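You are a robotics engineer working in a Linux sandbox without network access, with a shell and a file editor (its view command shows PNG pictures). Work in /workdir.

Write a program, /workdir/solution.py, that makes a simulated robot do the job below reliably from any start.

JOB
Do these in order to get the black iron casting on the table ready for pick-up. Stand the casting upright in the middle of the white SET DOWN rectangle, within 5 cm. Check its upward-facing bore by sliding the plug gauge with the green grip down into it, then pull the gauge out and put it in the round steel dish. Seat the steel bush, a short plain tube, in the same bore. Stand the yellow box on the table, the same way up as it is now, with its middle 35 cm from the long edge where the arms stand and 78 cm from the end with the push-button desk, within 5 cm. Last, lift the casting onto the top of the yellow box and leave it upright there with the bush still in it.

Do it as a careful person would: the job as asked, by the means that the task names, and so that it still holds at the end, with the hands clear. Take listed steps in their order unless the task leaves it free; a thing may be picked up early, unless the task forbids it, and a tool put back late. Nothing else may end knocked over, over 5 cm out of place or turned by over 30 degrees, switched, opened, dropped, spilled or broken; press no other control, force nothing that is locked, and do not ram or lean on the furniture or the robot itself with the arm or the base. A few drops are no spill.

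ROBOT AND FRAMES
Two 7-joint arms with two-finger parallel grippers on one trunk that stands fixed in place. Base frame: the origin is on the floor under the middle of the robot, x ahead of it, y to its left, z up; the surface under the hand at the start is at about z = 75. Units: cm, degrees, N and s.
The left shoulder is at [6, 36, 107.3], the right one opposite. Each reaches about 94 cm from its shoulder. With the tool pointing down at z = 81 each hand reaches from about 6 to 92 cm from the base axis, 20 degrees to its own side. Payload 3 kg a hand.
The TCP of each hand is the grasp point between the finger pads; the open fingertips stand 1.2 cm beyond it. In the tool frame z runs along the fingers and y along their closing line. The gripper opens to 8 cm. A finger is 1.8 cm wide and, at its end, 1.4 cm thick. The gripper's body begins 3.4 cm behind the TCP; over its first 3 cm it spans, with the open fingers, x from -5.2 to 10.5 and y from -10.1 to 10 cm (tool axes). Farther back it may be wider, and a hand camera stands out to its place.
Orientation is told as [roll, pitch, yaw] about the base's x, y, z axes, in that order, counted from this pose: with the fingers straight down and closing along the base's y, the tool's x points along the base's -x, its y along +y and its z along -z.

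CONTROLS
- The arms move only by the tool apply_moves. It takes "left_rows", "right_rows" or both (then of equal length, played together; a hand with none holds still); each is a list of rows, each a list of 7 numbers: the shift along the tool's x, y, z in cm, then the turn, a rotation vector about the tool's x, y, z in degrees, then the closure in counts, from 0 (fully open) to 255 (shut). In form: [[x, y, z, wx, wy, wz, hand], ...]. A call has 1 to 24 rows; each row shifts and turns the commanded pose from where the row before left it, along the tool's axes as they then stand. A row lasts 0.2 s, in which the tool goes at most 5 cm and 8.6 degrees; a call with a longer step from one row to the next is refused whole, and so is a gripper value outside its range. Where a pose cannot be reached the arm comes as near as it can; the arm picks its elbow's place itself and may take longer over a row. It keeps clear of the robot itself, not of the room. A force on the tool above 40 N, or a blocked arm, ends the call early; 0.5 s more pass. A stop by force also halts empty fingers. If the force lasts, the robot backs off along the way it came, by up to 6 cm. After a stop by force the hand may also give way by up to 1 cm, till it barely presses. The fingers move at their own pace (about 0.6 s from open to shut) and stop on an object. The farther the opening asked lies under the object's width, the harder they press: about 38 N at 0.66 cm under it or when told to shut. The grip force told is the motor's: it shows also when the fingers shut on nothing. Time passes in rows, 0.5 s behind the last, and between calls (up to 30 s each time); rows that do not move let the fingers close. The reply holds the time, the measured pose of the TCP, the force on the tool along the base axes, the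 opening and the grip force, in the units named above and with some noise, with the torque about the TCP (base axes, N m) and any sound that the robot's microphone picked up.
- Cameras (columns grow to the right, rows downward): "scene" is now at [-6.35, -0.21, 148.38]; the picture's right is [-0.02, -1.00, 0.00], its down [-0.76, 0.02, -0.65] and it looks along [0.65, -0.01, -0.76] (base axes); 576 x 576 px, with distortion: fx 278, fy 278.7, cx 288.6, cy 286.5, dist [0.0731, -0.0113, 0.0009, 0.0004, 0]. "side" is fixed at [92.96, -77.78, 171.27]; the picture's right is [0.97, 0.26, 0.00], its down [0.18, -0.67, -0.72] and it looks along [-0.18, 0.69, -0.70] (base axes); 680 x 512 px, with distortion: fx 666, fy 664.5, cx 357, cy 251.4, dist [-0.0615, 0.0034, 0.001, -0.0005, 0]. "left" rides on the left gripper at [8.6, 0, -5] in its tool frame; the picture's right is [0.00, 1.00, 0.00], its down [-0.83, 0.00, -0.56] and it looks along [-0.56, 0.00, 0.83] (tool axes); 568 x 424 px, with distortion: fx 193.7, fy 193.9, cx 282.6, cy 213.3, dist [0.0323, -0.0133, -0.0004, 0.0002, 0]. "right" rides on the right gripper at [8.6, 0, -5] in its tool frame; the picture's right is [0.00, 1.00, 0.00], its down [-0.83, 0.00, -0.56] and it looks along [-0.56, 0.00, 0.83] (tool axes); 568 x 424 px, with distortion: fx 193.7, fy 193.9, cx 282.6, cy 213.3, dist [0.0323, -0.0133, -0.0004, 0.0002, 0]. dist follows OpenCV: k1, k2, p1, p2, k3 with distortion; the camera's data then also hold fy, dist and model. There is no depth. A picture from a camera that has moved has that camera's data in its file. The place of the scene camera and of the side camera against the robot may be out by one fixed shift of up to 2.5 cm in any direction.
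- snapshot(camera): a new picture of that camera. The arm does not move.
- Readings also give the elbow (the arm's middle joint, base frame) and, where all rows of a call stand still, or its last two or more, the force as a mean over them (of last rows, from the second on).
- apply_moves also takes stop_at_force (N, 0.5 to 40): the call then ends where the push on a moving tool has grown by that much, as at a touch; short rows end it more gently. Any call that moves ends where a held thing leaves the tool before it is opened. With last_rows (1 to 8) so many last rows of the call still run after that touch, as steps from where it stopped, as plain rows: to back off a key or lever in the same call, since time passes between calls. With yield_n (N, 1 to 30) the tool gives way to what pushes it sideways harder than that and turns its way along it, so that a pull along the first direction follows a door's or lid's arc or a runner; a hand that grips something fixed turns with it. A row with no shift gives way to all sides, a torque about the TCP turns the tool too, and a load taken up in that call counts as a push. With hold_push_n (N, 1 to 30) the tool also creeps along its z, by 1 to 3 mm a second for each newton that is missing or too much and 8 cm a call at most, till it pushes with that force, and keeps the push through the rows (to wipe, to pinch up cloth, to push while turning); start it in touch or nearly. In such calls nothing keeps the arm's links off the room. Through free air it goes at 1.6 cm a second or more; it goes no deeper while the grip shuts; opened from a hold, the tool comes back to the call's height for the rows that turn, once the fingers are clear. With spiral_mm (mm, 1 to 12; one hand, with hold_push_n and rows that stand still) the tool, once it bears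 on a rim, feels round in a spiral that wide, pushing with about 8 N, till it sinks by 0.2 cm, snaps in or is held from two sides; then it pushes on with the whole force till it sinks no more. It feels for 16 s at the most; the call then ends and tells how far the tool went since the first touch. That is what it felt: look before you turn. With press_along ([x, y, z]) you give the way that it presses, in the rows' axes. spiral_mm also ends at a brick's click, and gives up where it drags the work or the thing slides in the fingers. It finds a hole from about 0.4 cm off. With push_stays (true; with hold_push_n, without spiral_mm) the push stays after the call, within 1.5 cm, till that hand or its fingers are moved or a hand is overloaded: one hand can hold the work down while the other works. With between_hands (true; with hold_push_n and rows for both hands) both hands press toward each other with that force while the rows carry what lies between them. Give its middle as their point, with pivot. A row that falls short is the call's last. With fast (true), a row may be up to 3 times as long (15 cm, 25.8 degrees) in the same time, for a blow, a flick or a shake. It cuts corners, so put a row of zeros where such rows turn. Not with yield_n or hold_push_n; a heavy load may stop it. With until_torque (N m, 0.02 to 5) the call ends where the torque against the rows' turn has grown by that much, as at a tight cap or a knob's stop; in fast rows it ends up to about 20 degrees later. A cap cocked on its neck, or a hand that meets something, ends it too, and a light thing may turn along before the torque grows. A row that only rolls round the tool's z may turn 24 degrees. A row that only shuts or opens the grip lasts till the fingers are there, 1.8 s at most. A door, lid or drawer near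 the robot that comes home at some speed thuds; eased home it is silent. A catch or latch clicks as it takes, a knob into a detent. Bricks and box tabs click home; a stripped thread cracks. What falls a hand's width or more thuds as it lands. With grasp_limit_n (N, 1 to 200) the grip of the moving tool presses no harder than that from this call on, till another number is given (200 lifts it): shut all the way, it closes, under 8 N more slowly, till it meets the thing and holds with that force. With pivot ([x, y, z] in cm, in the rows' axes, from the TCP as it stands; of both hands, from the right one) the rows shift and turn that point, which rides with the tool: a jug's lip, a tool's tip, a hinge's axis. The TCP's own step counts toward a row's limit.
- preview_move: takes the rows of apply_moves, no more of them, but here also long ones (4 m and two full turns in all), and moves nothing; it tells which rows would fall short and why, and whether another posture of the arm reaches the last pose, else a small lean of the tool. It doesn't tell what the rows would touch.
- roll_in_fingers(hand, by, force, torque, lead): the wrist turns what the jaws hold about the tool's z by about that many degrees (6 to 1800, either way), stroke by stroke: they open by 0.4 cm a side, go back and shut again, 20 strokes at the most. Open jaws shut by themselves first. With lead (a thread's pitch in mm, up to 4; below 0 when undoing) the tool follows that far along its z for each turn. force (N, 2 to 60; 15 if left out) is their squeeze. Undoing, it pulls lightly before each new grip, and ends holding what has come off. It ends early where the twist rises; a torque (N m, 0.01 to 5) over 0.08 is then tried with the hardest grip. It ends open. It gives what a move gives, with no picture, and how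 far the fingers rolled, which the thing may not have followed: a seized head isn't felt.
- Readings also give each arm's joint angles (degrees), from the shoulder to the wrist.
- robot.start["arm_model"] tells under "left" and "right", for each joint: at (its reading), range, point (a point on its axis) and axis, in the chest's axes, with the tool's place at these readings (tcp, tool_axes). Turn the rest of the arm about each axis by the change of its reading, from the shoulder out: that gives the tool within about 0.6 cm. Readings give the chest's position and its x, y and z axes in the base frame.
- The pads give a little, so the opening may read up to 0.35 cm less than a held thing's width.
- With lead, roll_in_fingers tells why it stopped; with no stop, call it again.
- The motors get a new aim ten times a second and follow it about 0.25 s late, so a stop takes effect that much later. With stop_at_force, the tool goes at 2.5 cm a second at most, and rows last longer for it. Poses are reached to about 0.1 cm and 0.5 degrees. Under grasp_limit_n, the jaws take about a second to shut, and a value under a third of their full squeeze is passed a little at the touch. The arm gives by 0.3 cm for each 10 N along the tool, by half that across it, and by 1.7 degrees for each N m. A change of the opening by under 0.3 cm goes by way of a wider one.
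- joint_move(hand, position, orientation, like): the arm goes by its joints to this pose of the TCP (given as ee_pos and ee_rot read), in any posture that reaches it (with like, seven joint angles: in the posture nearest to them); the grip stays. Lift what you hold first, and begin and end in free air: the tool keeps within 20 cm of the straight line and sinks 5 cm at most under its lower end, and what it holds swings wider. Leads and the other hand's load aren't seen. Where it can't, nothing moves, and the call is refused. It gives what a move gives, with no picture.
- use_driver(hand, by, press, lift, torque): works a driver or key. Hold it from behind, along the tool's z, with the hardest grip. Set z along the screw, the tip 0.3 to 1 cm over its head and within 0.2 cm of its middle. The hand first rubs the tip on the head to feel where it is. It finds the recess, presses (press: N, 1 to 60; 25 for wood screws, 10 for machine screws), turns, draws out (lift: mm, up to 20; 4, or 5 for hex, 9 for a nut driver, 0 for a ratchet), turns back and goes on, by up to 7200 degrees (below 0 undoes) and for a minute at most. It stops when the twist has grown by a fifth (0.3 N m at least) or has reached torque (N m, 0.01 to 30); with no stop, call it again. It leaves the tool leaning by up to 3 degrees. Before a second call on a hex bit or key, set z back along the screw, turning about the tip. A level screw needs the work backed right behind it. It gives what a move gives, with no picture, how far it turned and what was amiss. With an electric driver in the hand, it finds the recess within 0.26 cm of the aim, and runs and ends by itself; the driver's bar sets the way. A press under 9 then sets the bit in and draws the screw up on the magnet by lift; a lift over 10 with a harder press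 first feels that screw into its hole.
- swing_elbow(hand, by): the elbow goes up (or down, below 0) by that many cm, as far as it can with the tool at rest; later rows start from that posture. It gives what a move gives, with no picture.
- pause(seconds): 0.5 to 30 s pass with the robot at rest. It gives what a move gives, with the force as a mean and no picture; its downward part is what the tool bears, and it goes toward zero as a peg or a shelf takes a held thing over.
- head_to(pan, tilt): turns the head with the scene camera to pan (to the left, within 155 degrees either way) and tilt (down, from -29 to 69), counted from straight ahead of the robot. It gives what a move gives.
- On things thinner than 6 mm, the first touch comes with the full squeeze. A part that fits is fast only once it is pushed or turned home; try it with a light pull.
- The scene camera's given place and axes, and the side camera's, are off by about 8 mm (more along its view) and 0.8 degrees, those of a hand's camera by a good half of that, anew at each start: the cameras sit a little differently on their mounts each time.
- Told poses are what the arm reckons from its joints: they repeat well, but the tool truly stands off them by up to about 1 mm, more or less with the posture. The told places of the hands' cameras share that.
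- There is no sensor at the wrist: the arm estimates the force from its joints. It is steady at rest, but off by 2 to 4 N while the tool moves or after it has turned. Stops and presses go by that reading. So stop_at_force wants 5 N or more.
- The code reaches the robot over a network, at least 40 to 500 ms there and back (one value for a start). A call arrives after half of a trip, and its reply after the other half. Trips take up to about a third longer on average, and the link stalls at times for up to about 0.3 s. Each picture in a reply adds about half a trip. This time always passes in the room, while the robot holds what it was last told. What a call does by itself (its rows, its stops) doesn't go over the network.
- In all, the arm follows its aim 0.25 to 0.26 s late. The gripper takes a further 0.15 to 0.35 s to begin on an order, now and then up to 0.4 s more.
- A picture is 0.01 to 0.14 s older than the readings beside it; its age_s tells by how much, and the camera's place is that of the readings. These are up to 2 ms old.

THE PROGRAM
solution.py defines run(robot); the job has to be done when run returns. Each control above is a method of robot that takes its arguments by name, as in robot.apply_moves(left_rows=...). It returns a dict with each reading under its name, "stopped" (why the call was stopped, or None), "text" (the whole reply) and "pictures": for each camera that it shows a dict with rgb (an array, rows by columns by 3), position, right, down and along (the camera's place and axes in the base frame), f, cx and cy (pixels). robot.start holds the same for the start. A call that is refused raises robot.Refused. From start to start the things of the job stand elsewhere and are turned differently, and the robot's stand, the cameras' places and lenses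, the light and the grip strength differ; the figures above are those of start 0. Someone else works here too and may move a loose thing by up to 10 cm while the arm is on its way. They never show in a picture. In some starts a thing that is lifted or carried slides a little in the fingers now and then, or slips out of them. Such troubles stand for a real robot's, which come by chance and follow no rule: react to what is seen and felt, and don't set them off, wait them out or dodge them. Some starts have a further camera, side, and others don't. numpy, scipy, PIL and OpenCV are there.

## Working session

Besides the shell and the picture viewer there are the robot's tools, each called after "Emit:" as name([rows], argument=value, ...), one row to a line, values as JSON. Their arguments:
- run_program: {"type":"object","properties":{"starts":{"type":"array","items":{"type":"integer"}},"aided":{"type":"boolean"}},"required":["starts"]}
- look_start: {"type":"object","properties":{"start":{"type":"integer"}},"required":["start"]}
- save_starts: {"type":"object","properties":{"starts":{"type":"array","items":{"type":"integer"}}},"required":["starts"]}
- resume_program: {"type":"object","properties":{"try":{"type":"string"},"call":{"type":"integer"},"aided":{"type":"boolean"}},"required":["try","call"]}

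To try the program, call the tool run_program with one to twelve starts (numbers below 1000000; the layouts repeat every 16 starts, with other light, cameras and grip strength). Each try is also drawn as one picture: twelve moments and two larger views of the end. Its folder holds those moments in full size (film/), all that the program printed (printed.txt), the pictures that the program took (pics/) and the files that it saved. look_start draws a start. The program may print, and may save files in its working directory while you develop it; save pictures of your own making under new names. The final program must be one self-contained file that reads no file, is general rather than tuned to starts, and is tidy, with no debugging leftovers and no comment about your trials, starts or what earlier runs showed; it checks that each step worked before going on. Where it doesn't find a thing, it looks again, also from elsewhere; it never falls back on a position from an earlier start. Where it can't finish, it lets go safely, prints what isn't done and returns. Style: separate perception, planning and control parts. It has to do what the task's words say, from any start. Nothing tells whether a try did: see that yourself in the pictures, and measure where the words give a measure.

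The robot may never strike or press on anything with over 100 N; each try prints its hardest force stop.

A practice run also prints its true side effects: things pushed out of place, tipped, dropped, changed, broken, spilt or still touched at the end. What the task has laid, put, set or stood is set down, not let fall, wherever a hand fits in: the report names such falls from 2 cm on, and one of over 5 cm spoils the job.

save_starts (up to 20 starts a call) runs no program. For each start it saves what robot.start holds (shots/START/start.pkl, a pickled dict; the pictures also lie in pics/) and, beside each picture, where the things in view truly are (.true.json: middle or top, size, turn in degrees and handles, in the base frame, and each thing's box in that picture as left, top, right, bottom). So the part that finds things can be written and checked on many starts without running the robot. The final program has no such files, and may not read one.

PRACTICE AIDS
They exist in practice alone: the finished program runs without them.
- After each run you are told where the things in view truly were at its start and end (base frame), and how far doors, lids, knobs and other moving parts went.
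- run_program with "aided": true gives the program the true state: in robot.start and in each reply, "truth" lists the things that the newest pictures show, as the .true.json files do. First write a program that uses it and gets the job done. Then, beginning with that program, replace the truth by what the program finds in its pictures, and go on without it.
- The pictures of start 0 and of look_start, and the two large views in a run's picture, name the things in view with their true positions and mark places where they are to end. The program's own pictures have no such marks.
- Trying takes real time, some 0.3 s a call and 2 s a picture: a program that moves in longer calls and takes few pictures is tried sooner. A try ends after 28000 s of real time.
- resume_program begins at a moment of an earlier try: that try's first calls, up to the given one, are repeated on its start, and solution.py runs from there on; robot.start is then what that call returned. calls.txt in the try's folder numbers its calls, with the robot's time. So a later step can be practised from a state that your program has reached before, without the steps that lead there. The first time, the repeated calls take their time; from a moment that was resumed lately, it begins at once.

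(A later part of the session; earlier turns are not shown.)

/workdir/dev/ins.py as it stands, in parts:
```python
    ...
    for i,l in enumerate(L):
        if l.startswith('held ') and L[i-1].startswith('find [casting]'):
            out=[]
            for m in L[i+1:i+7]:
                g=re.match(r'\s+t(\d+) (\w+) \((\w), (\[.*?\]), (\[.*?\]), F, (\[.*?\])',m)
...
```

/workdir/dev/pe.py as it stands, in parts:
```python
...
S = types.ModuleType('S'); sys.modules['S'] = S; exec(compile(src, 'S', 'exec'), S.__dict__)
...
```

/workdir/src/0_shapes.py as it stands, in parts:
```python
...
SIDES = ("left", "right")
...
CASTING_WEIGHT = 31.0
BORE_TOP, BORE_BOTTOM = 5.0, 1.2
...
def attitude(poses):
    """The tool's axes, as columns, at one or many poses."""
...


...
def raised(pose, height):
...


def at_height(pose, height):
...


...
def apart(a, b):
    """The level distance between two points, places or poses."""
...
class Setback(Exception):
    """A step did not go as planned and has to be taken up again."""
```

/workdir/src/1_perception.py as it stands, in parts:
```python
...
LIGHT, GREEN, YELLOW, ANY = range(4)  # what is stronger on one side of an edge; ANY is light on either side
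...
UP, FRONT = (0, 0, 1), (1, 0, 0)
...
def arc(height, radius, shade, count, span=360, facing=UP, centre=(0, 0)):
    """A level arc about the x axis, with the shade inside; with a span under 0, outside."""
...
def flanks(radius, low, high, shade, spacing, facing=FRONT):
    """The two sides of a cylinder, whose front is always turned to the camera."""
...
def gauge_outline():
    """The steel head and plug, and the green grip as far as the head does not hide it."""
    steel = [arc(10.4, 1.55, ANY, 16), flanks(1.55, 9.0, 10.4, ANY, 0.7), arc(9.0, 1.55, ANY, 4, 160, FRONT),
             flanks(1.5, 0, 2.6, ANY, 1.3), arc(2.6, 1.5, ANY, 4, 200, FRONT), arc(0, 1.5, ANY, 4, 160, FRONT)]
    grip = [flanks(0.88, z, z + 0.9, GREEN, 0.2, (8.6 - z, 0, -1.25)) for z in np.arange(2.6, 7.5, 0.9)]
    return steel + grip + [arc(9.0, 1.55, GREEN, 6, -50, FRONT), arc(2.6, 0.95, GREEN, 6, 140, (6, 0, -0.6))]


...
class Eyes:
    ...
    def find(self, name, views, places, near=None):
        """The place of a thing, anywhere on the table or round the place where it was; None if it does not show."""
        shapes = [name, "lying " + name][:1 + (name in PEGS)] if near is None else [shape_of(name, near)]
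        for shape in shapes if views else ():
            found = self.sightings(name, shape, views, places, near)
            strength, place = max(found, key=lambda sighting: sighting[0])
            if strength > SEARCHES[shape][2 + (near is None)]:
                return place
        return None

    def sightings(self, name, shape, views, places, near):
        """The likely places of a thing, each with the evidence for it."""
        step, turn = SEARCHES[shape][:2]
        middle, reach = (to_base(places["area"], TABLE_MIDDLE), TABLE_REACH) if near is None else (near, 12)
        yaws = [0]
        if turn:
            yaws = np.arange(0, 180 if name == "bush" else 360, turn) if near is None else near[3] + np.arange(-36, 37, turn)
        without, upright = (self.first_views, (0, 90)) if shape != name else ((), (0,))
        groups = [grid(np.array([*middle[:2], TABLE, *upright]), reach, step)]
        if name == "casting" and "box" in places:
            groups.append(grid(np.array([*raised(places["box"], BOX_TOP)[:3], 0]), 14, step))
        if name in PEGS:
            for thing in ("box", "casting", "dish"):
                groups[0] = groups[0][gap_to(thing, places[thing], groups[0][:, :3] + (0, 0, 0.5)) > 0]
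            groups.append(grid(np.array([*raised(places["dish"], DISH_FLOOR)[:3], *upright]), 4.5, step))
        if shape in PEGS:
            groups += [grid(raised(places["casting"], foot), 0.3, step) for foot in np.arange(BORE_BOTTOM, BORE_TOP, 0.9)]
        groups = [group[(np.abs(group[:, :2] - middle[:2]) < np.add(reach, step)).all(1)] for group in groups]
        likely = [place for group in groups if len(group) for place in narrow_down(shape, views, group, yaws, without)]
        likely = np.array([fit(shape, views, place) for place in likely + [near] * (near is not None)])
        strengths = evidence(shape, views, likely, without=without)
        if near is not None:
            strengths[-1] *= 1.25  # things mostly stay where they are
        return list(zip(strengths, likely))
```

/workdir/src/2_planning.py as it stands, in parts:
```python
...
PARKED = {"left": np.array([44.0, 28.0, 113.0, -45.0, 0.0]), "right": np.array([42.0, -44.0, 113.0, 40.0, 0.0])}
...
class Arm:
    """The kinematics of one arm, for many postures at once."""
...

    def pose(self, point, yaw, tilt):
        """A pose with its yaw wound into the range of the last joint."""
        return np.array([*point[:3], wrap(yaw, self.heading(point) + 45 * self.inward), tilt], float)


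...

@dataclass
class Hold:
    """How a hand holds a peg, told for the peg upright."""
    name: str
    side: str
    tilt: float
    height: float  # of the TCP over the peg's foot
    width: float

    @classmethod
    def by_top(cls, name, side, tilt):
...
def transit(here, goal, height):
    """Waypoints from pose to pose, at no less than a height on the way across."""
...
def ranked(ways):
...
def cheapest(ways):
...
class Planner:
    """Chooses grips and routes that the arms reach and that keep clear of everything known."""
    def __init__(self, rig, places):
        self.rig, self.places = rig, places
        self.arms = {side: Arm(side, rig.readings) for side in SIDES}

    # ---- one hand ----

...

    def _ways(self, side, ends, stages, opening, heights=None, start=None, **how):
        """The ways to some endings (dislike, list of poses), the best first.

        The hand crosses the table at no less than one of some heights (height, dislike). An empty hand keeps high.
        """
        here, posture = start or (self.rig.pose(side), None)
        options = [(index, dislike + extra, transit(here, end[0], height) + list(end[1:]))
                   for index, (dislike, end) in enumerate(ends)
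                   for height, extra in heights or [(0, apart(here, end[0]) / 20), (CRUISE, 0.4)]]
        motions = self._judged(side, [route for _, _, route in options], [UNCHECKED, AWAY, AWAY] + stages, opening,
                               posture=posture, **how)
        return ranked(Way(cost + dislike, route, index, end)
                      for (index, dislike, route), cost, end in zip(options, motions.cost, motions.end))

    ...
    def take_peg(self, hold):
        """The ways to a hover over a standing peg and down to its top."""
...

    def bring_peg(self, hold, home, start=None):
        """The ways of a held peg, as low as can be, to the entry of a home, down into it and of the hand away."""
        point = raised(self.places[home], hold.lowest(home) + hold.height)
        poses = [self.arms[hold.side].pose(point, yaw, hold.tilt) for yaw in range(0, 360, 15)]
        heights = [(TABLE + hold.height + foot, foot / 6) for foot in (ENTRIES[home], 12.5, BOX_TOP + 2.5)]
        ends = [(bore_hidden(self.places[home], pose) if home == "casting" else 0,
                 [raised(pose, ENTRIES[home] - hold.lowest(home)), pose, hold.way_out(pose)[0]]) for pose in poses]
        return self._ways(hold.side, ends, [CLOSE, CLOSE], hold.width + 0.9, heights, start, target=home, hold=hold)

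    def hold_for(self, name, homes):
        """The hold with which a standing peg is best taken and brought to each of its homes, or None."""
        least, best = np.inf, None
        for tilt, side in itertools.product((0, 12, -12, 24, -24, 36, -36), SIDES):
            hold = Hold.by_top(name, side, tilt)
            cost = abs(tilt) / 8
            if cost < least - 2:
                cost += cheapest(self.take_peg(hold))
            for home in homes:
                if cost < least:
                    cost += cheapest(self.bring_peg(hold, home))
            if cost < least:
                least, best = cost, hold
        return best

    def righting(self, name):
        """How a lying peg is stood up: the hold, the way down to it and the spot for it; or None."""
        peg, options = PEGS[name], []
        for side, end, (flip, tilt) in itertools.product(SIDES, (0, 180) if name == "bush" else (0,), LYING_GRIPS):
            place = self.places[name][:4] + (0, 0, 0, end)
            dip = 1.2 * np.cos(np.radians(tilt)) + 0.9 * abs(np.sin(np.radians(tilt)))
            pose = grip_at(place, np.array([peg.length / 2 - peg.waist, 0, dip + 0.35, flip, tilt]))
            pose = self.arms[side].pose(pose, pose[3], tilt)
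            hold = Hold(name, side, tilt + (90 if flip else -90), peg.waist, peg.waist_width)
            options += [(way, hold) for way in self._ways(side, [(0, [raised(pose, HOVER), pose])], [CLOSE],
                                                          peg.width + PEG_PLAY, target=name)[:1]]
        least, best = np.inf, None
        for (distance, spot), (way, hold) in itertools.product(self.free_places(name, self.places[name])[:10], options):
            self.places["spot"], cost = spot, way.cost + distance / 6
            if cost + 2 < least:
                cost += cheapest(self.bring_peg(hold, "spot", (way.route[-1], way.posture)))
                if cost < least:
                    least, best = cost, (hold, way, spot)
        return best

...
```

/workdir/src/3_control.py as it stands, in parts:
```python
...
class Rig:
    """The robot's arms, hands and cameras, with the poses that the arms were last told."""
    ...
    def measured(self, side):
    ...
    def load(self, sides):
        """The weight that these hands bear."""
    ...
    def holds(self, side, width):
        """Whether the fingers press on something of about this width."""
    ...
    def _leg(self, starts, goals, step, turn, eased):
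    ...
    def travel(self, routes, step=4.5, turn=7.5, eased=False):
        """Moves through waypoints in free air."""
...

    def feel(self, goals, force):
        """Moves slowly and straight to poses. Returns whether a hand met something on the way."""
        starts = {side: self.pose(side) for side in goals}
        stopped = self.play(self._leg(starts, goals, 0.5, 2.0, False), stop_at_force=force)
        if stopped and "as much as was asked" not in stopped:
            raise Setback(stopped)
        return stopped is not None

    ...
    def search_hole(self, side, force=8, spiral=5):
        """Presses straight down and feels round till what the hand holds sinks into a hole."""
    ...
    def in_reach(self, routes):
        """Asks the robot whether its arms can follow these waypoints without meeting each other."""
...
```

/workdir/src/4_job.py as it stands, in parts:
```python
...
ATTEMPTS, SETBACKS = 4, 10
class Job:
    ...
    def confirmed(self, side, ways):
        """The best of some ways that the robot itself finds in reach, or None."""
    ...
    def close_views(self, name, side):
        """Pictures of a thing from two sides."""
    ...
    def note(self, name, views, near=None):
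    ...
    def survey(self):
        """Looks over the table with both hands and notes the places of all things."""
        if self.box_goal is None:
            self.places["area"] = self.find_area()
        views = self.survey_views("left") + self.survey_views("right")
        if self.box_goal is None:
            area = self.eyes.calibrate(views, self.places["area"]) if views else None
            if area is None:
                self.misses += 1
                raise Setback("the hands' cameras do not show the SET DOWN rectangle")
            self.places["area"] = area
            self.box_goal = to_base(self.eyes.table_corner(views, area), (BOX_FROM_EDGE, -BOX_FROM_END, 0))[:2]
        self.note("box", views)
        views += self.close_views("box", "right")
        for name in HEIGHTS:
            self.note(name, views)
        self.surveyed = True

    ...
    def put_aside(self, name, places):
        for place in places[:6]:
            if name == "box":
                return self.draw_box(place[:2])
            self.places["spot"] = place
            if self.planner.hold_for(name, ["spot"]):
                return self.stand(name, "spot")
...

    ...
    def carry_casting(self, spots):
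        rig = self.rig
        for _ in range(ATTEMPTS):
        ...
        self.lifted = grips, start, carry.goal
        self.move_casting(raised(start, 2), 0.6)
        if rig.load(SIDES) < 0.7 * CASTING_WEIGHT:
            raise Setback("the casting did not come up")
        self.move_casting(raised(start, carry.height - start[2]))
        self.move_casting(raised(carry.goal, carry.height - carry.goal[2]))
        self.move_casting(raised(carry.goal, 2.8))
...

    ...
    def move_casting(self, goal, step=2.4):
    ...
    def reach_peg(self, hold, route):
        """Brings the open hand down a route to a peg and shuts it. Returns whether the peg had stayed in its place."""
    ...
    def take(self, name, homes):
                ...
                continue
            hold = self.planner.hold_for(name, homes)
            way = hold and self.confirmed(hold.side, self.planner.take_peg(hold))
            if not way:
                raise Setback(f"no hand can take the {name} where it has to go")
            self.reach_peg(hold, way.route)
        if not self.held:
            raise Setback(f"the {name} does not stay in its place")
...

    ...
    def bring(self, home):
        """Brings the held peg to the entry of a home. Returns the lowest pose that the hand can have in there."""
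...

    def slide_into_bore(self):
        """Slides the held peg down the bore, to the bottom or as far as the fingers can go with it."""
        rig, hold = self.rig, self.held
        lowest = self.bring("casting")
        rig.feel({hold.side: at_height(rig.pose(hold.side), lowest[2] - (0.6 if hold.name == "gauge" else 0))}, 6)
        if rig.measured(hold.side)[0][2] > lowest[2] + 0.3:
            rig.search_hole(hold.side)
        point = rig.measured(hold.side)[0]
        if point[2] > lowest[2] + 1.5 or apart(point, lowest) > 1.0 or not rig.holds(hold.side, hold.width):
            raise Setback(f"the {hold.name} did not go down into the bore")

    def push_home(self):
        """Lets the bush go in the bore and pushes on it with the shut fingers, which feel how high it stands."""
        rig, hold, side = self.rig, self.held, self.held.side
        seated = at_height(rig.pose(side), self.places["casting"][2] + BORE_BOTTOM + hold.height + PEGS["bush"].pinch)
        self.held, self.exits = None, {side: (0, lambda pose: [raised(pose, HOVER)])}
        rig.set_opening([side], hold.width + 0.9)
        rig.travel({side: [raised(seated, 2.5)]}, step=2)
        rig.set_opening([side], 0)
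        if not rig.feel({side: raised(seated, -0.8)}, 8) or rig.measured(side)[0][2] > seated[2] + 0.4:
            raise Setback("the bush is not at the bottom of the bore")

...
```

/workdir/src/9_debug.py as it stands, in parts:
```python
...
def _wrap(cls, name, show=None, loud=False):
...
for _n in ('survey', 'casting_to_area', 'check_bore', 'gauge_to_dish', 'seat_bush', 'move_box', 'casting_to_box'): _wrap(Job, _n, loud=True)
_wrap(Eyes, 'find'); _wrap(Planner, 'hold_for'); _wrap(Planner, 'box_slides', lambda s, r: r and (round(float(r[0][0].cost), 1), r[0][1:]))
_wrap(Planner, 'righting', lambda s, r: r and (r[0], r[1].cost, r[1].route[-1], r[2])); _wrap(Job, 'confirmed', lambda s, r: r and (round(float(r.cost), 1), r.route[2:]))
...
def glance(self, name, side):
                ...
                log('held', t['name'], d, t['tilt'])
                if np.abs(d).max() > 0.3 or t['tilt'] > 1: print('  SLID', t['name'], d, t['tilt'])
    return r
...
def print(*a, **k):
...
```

```bash
cd /workdir/dev; cat > h1.py <<'EOF'
from pe import *
class Robot:
    def __init__(s,n): s.start=pickle.load(open(f'/workdir/shots/{n%16}/start.pkl','rb'))
def planner(n,places):
    rig=S.Rig(Robot(n)); P=S.Planner(rig,{k:np.array(v,float) for k,v in places.items()}); rig.readings=dict(rig.readings)
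    for h in S.SIDES:
        rig.readings[h+'_joint angles']=P.arms[h].rest; rig.aim[h]=(S.PARKED[h][:3],S.attitude(S.PARKED[h])); rig.yaw[h]=S.PARKED[h][3]
    return P
if __name__=='__main__':
  for n,pl in [(6,dict(area=[61,12,75,0],box=[73,-27.2,75,0],casting=[60.6,15.8,75,-90],dish=[34.1,26.5,75,0],gauge=[50.4,16,75,0],bush=[68.5,-4.2,75,0])),
             (5,dict(area=[61,22,75,0],box=[81.4,-34.9,75,180],casting=[60.6,25.4,75,-90],dish=[32.4,25.5,75,0],gauge=[33.9,-5.5,75,0],bush=[78.3,3,75,0]))]:
    P=planner(n,pl); print(n,P.arms['left'].limits.tolist())
    for tilt in (0,12,-12,24,-24,36,-36):
        for side in S.SIDES:
            h=S.Hold.by_top('gauge',side,tilt); ws=[P.take_peg(h),P.bring_peg(h,'casting'),P.bring_peg(h,'dish')]
            print(n,side,tilt,[(round(float(w[0].cost),1),int(w[0].route[3][3]),w[0].posture.round().astype(int).tolist()) if w else None for w in ws])
EOF
python h1.py
```

```text
6 [[-164.0, 164.0], [-99.0, 99.0], [-164.0, 164.0], [6.0, 174.0], [-164.0, 164.0], [-33.0, 179.0], [-209.0, 119.0]]
6 left 0 [(0.5, -59, [17, 14, 7, 140, -4, 26, -33]), (1.7, -15, [13, 19, 8, 120, -4, 41, 8]), None]
6 right 0 [(1.4, 0, [30, 43, 23, 94, -21, 47, 62]), (1.8, 15, [34, 48, 14, 71, -12, 62, 34]), None]
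6 left 12 [(0.6, -89, [26, 13, -1, 142, 30, 23, -93]), (1.7, -15, [13, 15, 7, 129, -7, 24, 11]), (3.0, -195, [44, -23, -29, 165, -14, 48, -166])]
6 right 12 [(0.6, 90, [36, 38, 14, 103, 0, 31, -44]), (1.8, 15, [34, 42, 13, 84, -20, 45, 41]), (2.7, 0, [37, 38, 37, 97, -42, 54, 93])]
6 left -12 [(0.5, -59, [17, 17, 9, 133, -14, 42, -23]), (1.7, -30, [14, 24, 8, 110, -6, 59, -5]), (2.9, -14, [8, -21, 12, 166, 7, 47, -2])]
6 right -12 [(1.1, 210, [44, 36, 6, 105, -15, 28, -149]), (2.0, -30, [31, 52, 16, 65, -1, 68, 72]), (2.6, 210, [50, 32, 19, 103, -27, 40, -125])]
6 left 24 [(0.6, -89, [32, 14, -9, 140, 58, 29, -119]), (2.0, 15, [9, 15, 11, 130, -48, 21, 77]), (2.0, -195, [48, -15, -31, 157, -7, 60, -171])]
6 right 24 [(0.6, 75, [34, 36, 16, 112, 11, 12, -40]), (1.8, 15, [36, 39, 9, 93, -34, 31, 54]), (1.9, 59, [44, 30, 21, 112, -35, 18, 32])]
6 left -24 [(0.5, -74, [18, 20, 11, 127, -26, 54, -27]), (1.7, -30, [15, 31, 8, 97, -7, 76, -4]), (1.8, -14, [7, -13, 11, 157, 4, 60, 0])]
6 right -24 [(0.8, -44, [25, 43, 23, 95, 11, 46, 80]), (2.0, -45, [28, 51, 17, 68, 12, 65, 78]), (1.5, 180, [49, 34, 24, 100, -49, 50, -79])]
6 left 36 [(0.7, -89, [38, 15, -20, 139, 75, 40, -136]), (2.3, -75, [24, 16, -7, 127, 66, 35, -114]), (1.7, -210, [52, -6, -31, 149, -8, 72, -183])]
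6 right 36 [(0.7, 105, [39, 37, 8, 105, 56, 32, -107]), (2.1, 0, [34, 40, 15, 92, -63, 38, 91]), (2.0, 119, [55, 30, 8, 107, 51, 35, -100])]
6 left -36 [(0.6, -89, [21, 23, 13, 124, -39, 63, -29]), (1.7, -30, [16, 39, 8, 84, -9, 93, -4]), (1.4, -29, [9, -5, 12, 149, -4, 71, -6])]
6 right -36 [(0.7, -29, [26, 49, 21, 84, 20, 63, 60]), (2.1, -45, [25, 54, 17, 65, 23, 70, 72]), (1.5, 195, [48, 32, 25, 106, -70, 43, -75])]
5 [[-164.0, 164.0], [-99.0, 99.0], [-164.0, 164.0], [6.0, 174.0], [-164.0, 164.0], [-33.0, 179.0], [-209.0, 119.0]]
5 left 0 [(0.6, -89, [34, 17, 21, 137, -13, 28, -25]), (1.6, -15, [8, 15, 3, 126, -1, 39, -3]), None]
5 right 0 [(0.8, 120, [38, 5, 9, 154, -2, 21, -71]), None, None]
5 left 12 [(0.6, -119, [42, 15, 13, 140, 21, 22, -85]), (1.7, -15, [8, 12, 3, 134, 1, 22, -5]), (3.4, -210, [47, -26, -29, 167, -18, 49, -174])]
5 right 12 [(0.7, 150, [53, 6, -7, 151, 26, 29, -127]), (2.6, 30, [42, 58, 13, 56, -18, 56, 26]), (1.9, 15, [36, 35, 36, 103, -41, 47, 79])]
5 left -12 [(0.6, -89, [33, 20, 24, 129, -21, 44, -17]), (1.6, -30, [9, 19, 3, 116, -6, 56, -14]), (3.3, -15, [10, -24, 13, 168, 9, 48, 0])]
5 right -12 [(0.6, 90, [26, 8, 22, 147, -19, 36, -25]), (3.7, 240, [38, 58, 17, 57, -15, 55, -187]), (1.6, 195, [50, 30, 20, 104, -29, 43, -107])]
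5 left 24 [(0.6, -134, [49, 16, 4, 136, 45, 33, -122]), (2.1, 30, [-3, 12, 13, 134, -51, 23, 85]), (2.2, -195, [49, -17, -30, 160, -7, 60, -168])]
5 right 24 [(0.7, 180, [60, 12, -17, 141, 26, 50, -158]), (2.0, 30, [42, 51, 10, 73, -25, 36, 34]), (1.9, 89, [47, 27, 20, 117, 6, 16, -32])]
5 left -24 [(0.6, -104, [35, 24, 26, 123, -32, 58, -21]), (1.7, -30, [10, 26, 4, 105, -9, 72, -12]), (2.0, -30, [11, -16, 13, 160, 1, 59, -8])]
5 right -24 [(0.6, 90, [26, 13, 25, 140, -26, 51, -18]), (3.2, 240, [30, 53, 25, 74, -22, 34, -183]), (1.5, 165, [50, 34, 26, 98, -47, 59, -65])]
5 left 36 [(0.7, -134, [53, 18, -5, 134, 60, 44, -137]), (2.2, -60, [23, 13, -15, 133, 73, 32, -115]), (1.7, -225, [55, -9, -28, 153, -14, 71, -187])]
5 right 36 [(0.7, 195, [63, 20, -22, 130, 23, 68, -171]), (2.1, 30, [47, 48, 1, 81, -36, 19, 48]), (2.0, 119, [57, 27, 7, 111, 54, 34, -101])]
5 left -36 [(0.6, -119, [38, 27, 28, 120, -45, 68, -24]), (1.7, -30, [11, 34, 4, 93, -11, 88, -11]), (1.4, -30, [10, -7, 14, 152, -2, 71, -5])]
5 right -36 [(0.6, 105, [29, 17, 28, 135, -38, 63, -19]), (2.7, -75, [33, 56, 17, 66, 25, 46, 100]), (1.5, 195, [47, 30, 26, 109, -71, 43, -73])]
```

```bash
cd /workdir; python - <<'EOF'
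p='src/2_planning.py'; s=open(p).read()
old=s[s.index('    def hold_for(self, name, homes):'):s.index('    def righting(self, name):')]
new='''    def errands(self, name, homes):
        """How a standing peg can be taken and brought to each of its homes in turn, the best first."""
        errands = []
        for tilt, side in itertools.product((0, 12, -12, 24, -24, 36, -36), SIDES):
            hold, dislike = Hold.by_top(name, side, tilt), abs(tilt) / 8 + 3 * self.failures.count((name, side))
            ways = self.take_peg(hold)[:1] if dislike < cheapest(errands) - 1 else []
            for home in homes:
                onward = ways and self.bring_peg(hold, home, ways[-1])[:1]
                ways = onward and ways + onward
            if ways:
                errands = ranked(errands + [Errand(dislike + sum(way.cost for way in ways), hold, ways)])
        return errands

'''
s=s.replace(old,new)
s=s.replace('''@dataclass
class Carry:''','''@dataclass
class Errand:
    """How a hand takes a peg, and its ways: first down to the peg, then to each of its homes."""
    cost: float
    hold: Hold
    ways: list


@dataclass
class Carry:''')
s=s.replace('''        self.arms = {side: Arm(side, rig.readings) for side in SIDES}
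''','''        self.arms = {side: Arm(side, rig.readings) for side in SIDES}
        self.failures = []  # a peg and a hand, for each time that the hand could not bring it home
''')
s=s.replace('''heights=None, start=None, **how):
        """The ways to some endings (dislike, list of poses), the best first.

        The hand crosses the table at no less than one of some heights (height, dislike). An empty hand keeps high.
        """
        here, posture = start or (self.rig.pose(side), None)
        options = [(index, dislike + extra, transit(here, end[0], height) + list(end[1:]))
''','''heights=None, after=None, **how):
        """The ways to some endings (dislike, list of poses), the best first; from here, or after another way.

        The hand crosses the table at no less than one of some heights (height, dislike). An empty hand keeps high.
        """
        here, posture = (after.route[-1], after.posture) if after else (self.rig.pose(side), None)
        options = [(index, dislike + extra + self.arms[side].overreach(end[0]), transit(here, end[0], height) + end[1:])
''')
s=s.replace('''    def pose(self, point, yaw, tilt):''','''    def overreach(self, point):
        """The dislike of a point on the other arm's side."""
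        return max(0, self.inward * point[1] - 10) / 8

    def pose(self, point, yaw, tilt):''')
s=s.replace('def bring_peg(self, hold, home, start=None):','def bring_peg(self, hold, home, after=None):')
s=s.replace('hold.width + 0.9, heights, start, target=home','hold.width + 0.9, heights, after, target=home')
s=s.replace('self.bring_peg(hold, "spot", (way.route[-1], way.posture))','self.bring_peg(hold, "spot", way)')
open(p,'w').write(s)

p='src/3_control.py'; s=open(p).read()
s=s.replace('''    def feel(self, goals, force):''','''    def feel(self, goals, force, step=0.5):''')
s=s.replace('self._leg(starts, goals, 0.5, 2.0, False)','self._leg(starts, goals, step, 2.0, False)')
open(p,'w').write(s)

p='src/4_job.py'; s=open(p).read()
s=s.replace('if self.planner.hold_for(name, ["spot"]):','if self.planner.errands(name, ["spot"]):')
s=s.replace('''            hold = self.planner.hold_for(name, homes)
            way = hold and self.confirmed(hold.side, self.planner.take_peg(hold))
            if not way:
                raise Setback(f"no hand can take the {name} where it has to go")
            self.reach_peg(hold, way.route)
''','''            for errand in self.planner.errands(name, homes):
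                if self.rig.in_reach({errand.hold.side: [pose for way in errand.ways for pose in way.route[1:]]}):
                    self.reach_peg(errand.hold, errand.ways[0].route)
                    break
            else:
                raise Setback(f"no hand can take the {name} where it has to go")
''')
s=s.replace('''            if not way:
                raise Setback(f"the hand cannot bring the {hold.name} to the {home}")''','''            if not way:
                self.planner.failures.append((hold.name, hold.side))
                raise Setback(f"the hand cannot bring the {hold.name} to the {home}")''')
old=s[s.index('    def slide_into_bore(self):'):s.index('    def push_home(self):')]
new='''    def slide_into_bore(self):
        """Slides the held peg down the bore, to the bottom or as far as the fingers can go with it.

        Where it stands on the rim, or leans and binds, the hand feels round for the bore's axis.
        """
        rig, hold, side = self.rig, self.held, self.held.side
        lowest = self.bring("casting")
        rim, left = BORE_TOP - hold.lowest("casting"), np.inf  # heights over the lowest pose
        rig.travel({side: [at_height(rig.pose(side), lowest[2] + rim + 1.2)]}, step=1)
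        for _ in range(2 * ATTEMPTS):
            rig.feel({side: at_height(rig.pose(side), lowest[2] - (0.6 if hold.name == "gauge" else 0))}, 9, step=0.2)
            before, left = left, rig.measured(side)[0][2] - lowest[2]
            if left > rim - 0.5 or left > max(0.4, before - 0.2):
                rig.search_hole(side)
                left = rig.measured(side)[0][2] - lowest[2]
            if left < 0.4 or before - 0.1 < left < 1.2:
                break
        if left > 1.2 or apart(rig.pose(side), lowest) > 1.5 or not rig.holds(side, hold.width):
            raise Setback(f"the {hold.name} did not go down into the bore")

'''
s=s.replace(old,new)
s=s.replace('''        self.note("box", views)
        views += self.close_views("box", "right")''','''        if views:
            self.places["box"] = self.eyes.likeliest("box", "box", views, self.places)[1]
            views += self.close_views("box", "right")''')
s=s.replace('''        self.move_casting(raised(start, 2), 0.6)
        if rig.load(SIDES) < 0.7 * CASTING_WEIGHT:
            raise Setback("the casting did not come up")
        self.move_casting(raised(start, carry.height - start[2]))
''','''        self.move_casting(raised(start, 3), 0.7)
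        if rig.load(SIDES) < 0.6 * CASTING_WEIGHT:
            raise Setback("the casting did not come up")
        self.move_casting(raised(start, carry.height - start[2]))
''')
open(p,'w').write(s)

p='src/1_perception.py'; s=open(p).read()
s=s.replace('''            found = self.sightings(name, shape, views, places, near)
            strength, place = max(found, key=lambda sighting: sighting[0])
''','''            strength, place = self.likeliest(name, shape, views, places, near)
''')
s=s.replace('''    def sightings(self, name, shape, views, places, near):
        """The likely places of a thing, each with the evidence for it."""''','''    def likeliest(self, name, shape, views, places, near=None):
        """The evidence for the likeliest place of a thing in one of its shapes, and that place."""''')
s=s.replace('        return list(zip(strengths, likely))','        return strengths.max(), likely[strengths.argmax()]')
s=s.replace('flanks(1.55, 9.0, 10.4, ANY, 0.7), arc(9.0, 1.55, ANY, 4, 160, FRONT)','flanks(1.55, 9.4, 10.4, ANY, 0.5), arc(9.4, 1.55, ANY, 4, 160, FRONT)')
open(p,'w').write(s)

p='src/9_debug.py'; s=open(p).read()
s=s.replace("_wrap(Eyes, 'find'); _wrap(Planner, 'hold_for');","_wrap(Eyes, 'likeliest', lambda s, r: (round(float(r[0]), 2), r[1])); _wrap(Planner, 'errands', lambda s, r: [(round(float(e.cost), 1), e.hold.side, e.hold.tilt) for e in r]);")
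s=s.replace("if np.abs(d).max() > 0.3 or t['tilt'] > 1:","if np.abs(d).max() > 0.5 or t['tilt'] > 1:")
open(p,'w').write(s)
EOF
sed -i "s/L\[i-1\].startswith('find \[casting\]')/L[i-1].startswith(('find [casting]','likeliest [casting'))/; s/L\[i+1:i+7\]/L[i+1:i+14]/" dev/ins.py
./build.sh; grep -n "arc(9.0" src/1_perception.py
```

```text
83:    return steel + grip + [arc(9.0, 1.55, GREEN, 6, -50, FRONT), arc(2.6, 0.95, GREEN, 6, 140, (6, 0, -0.6))]
```

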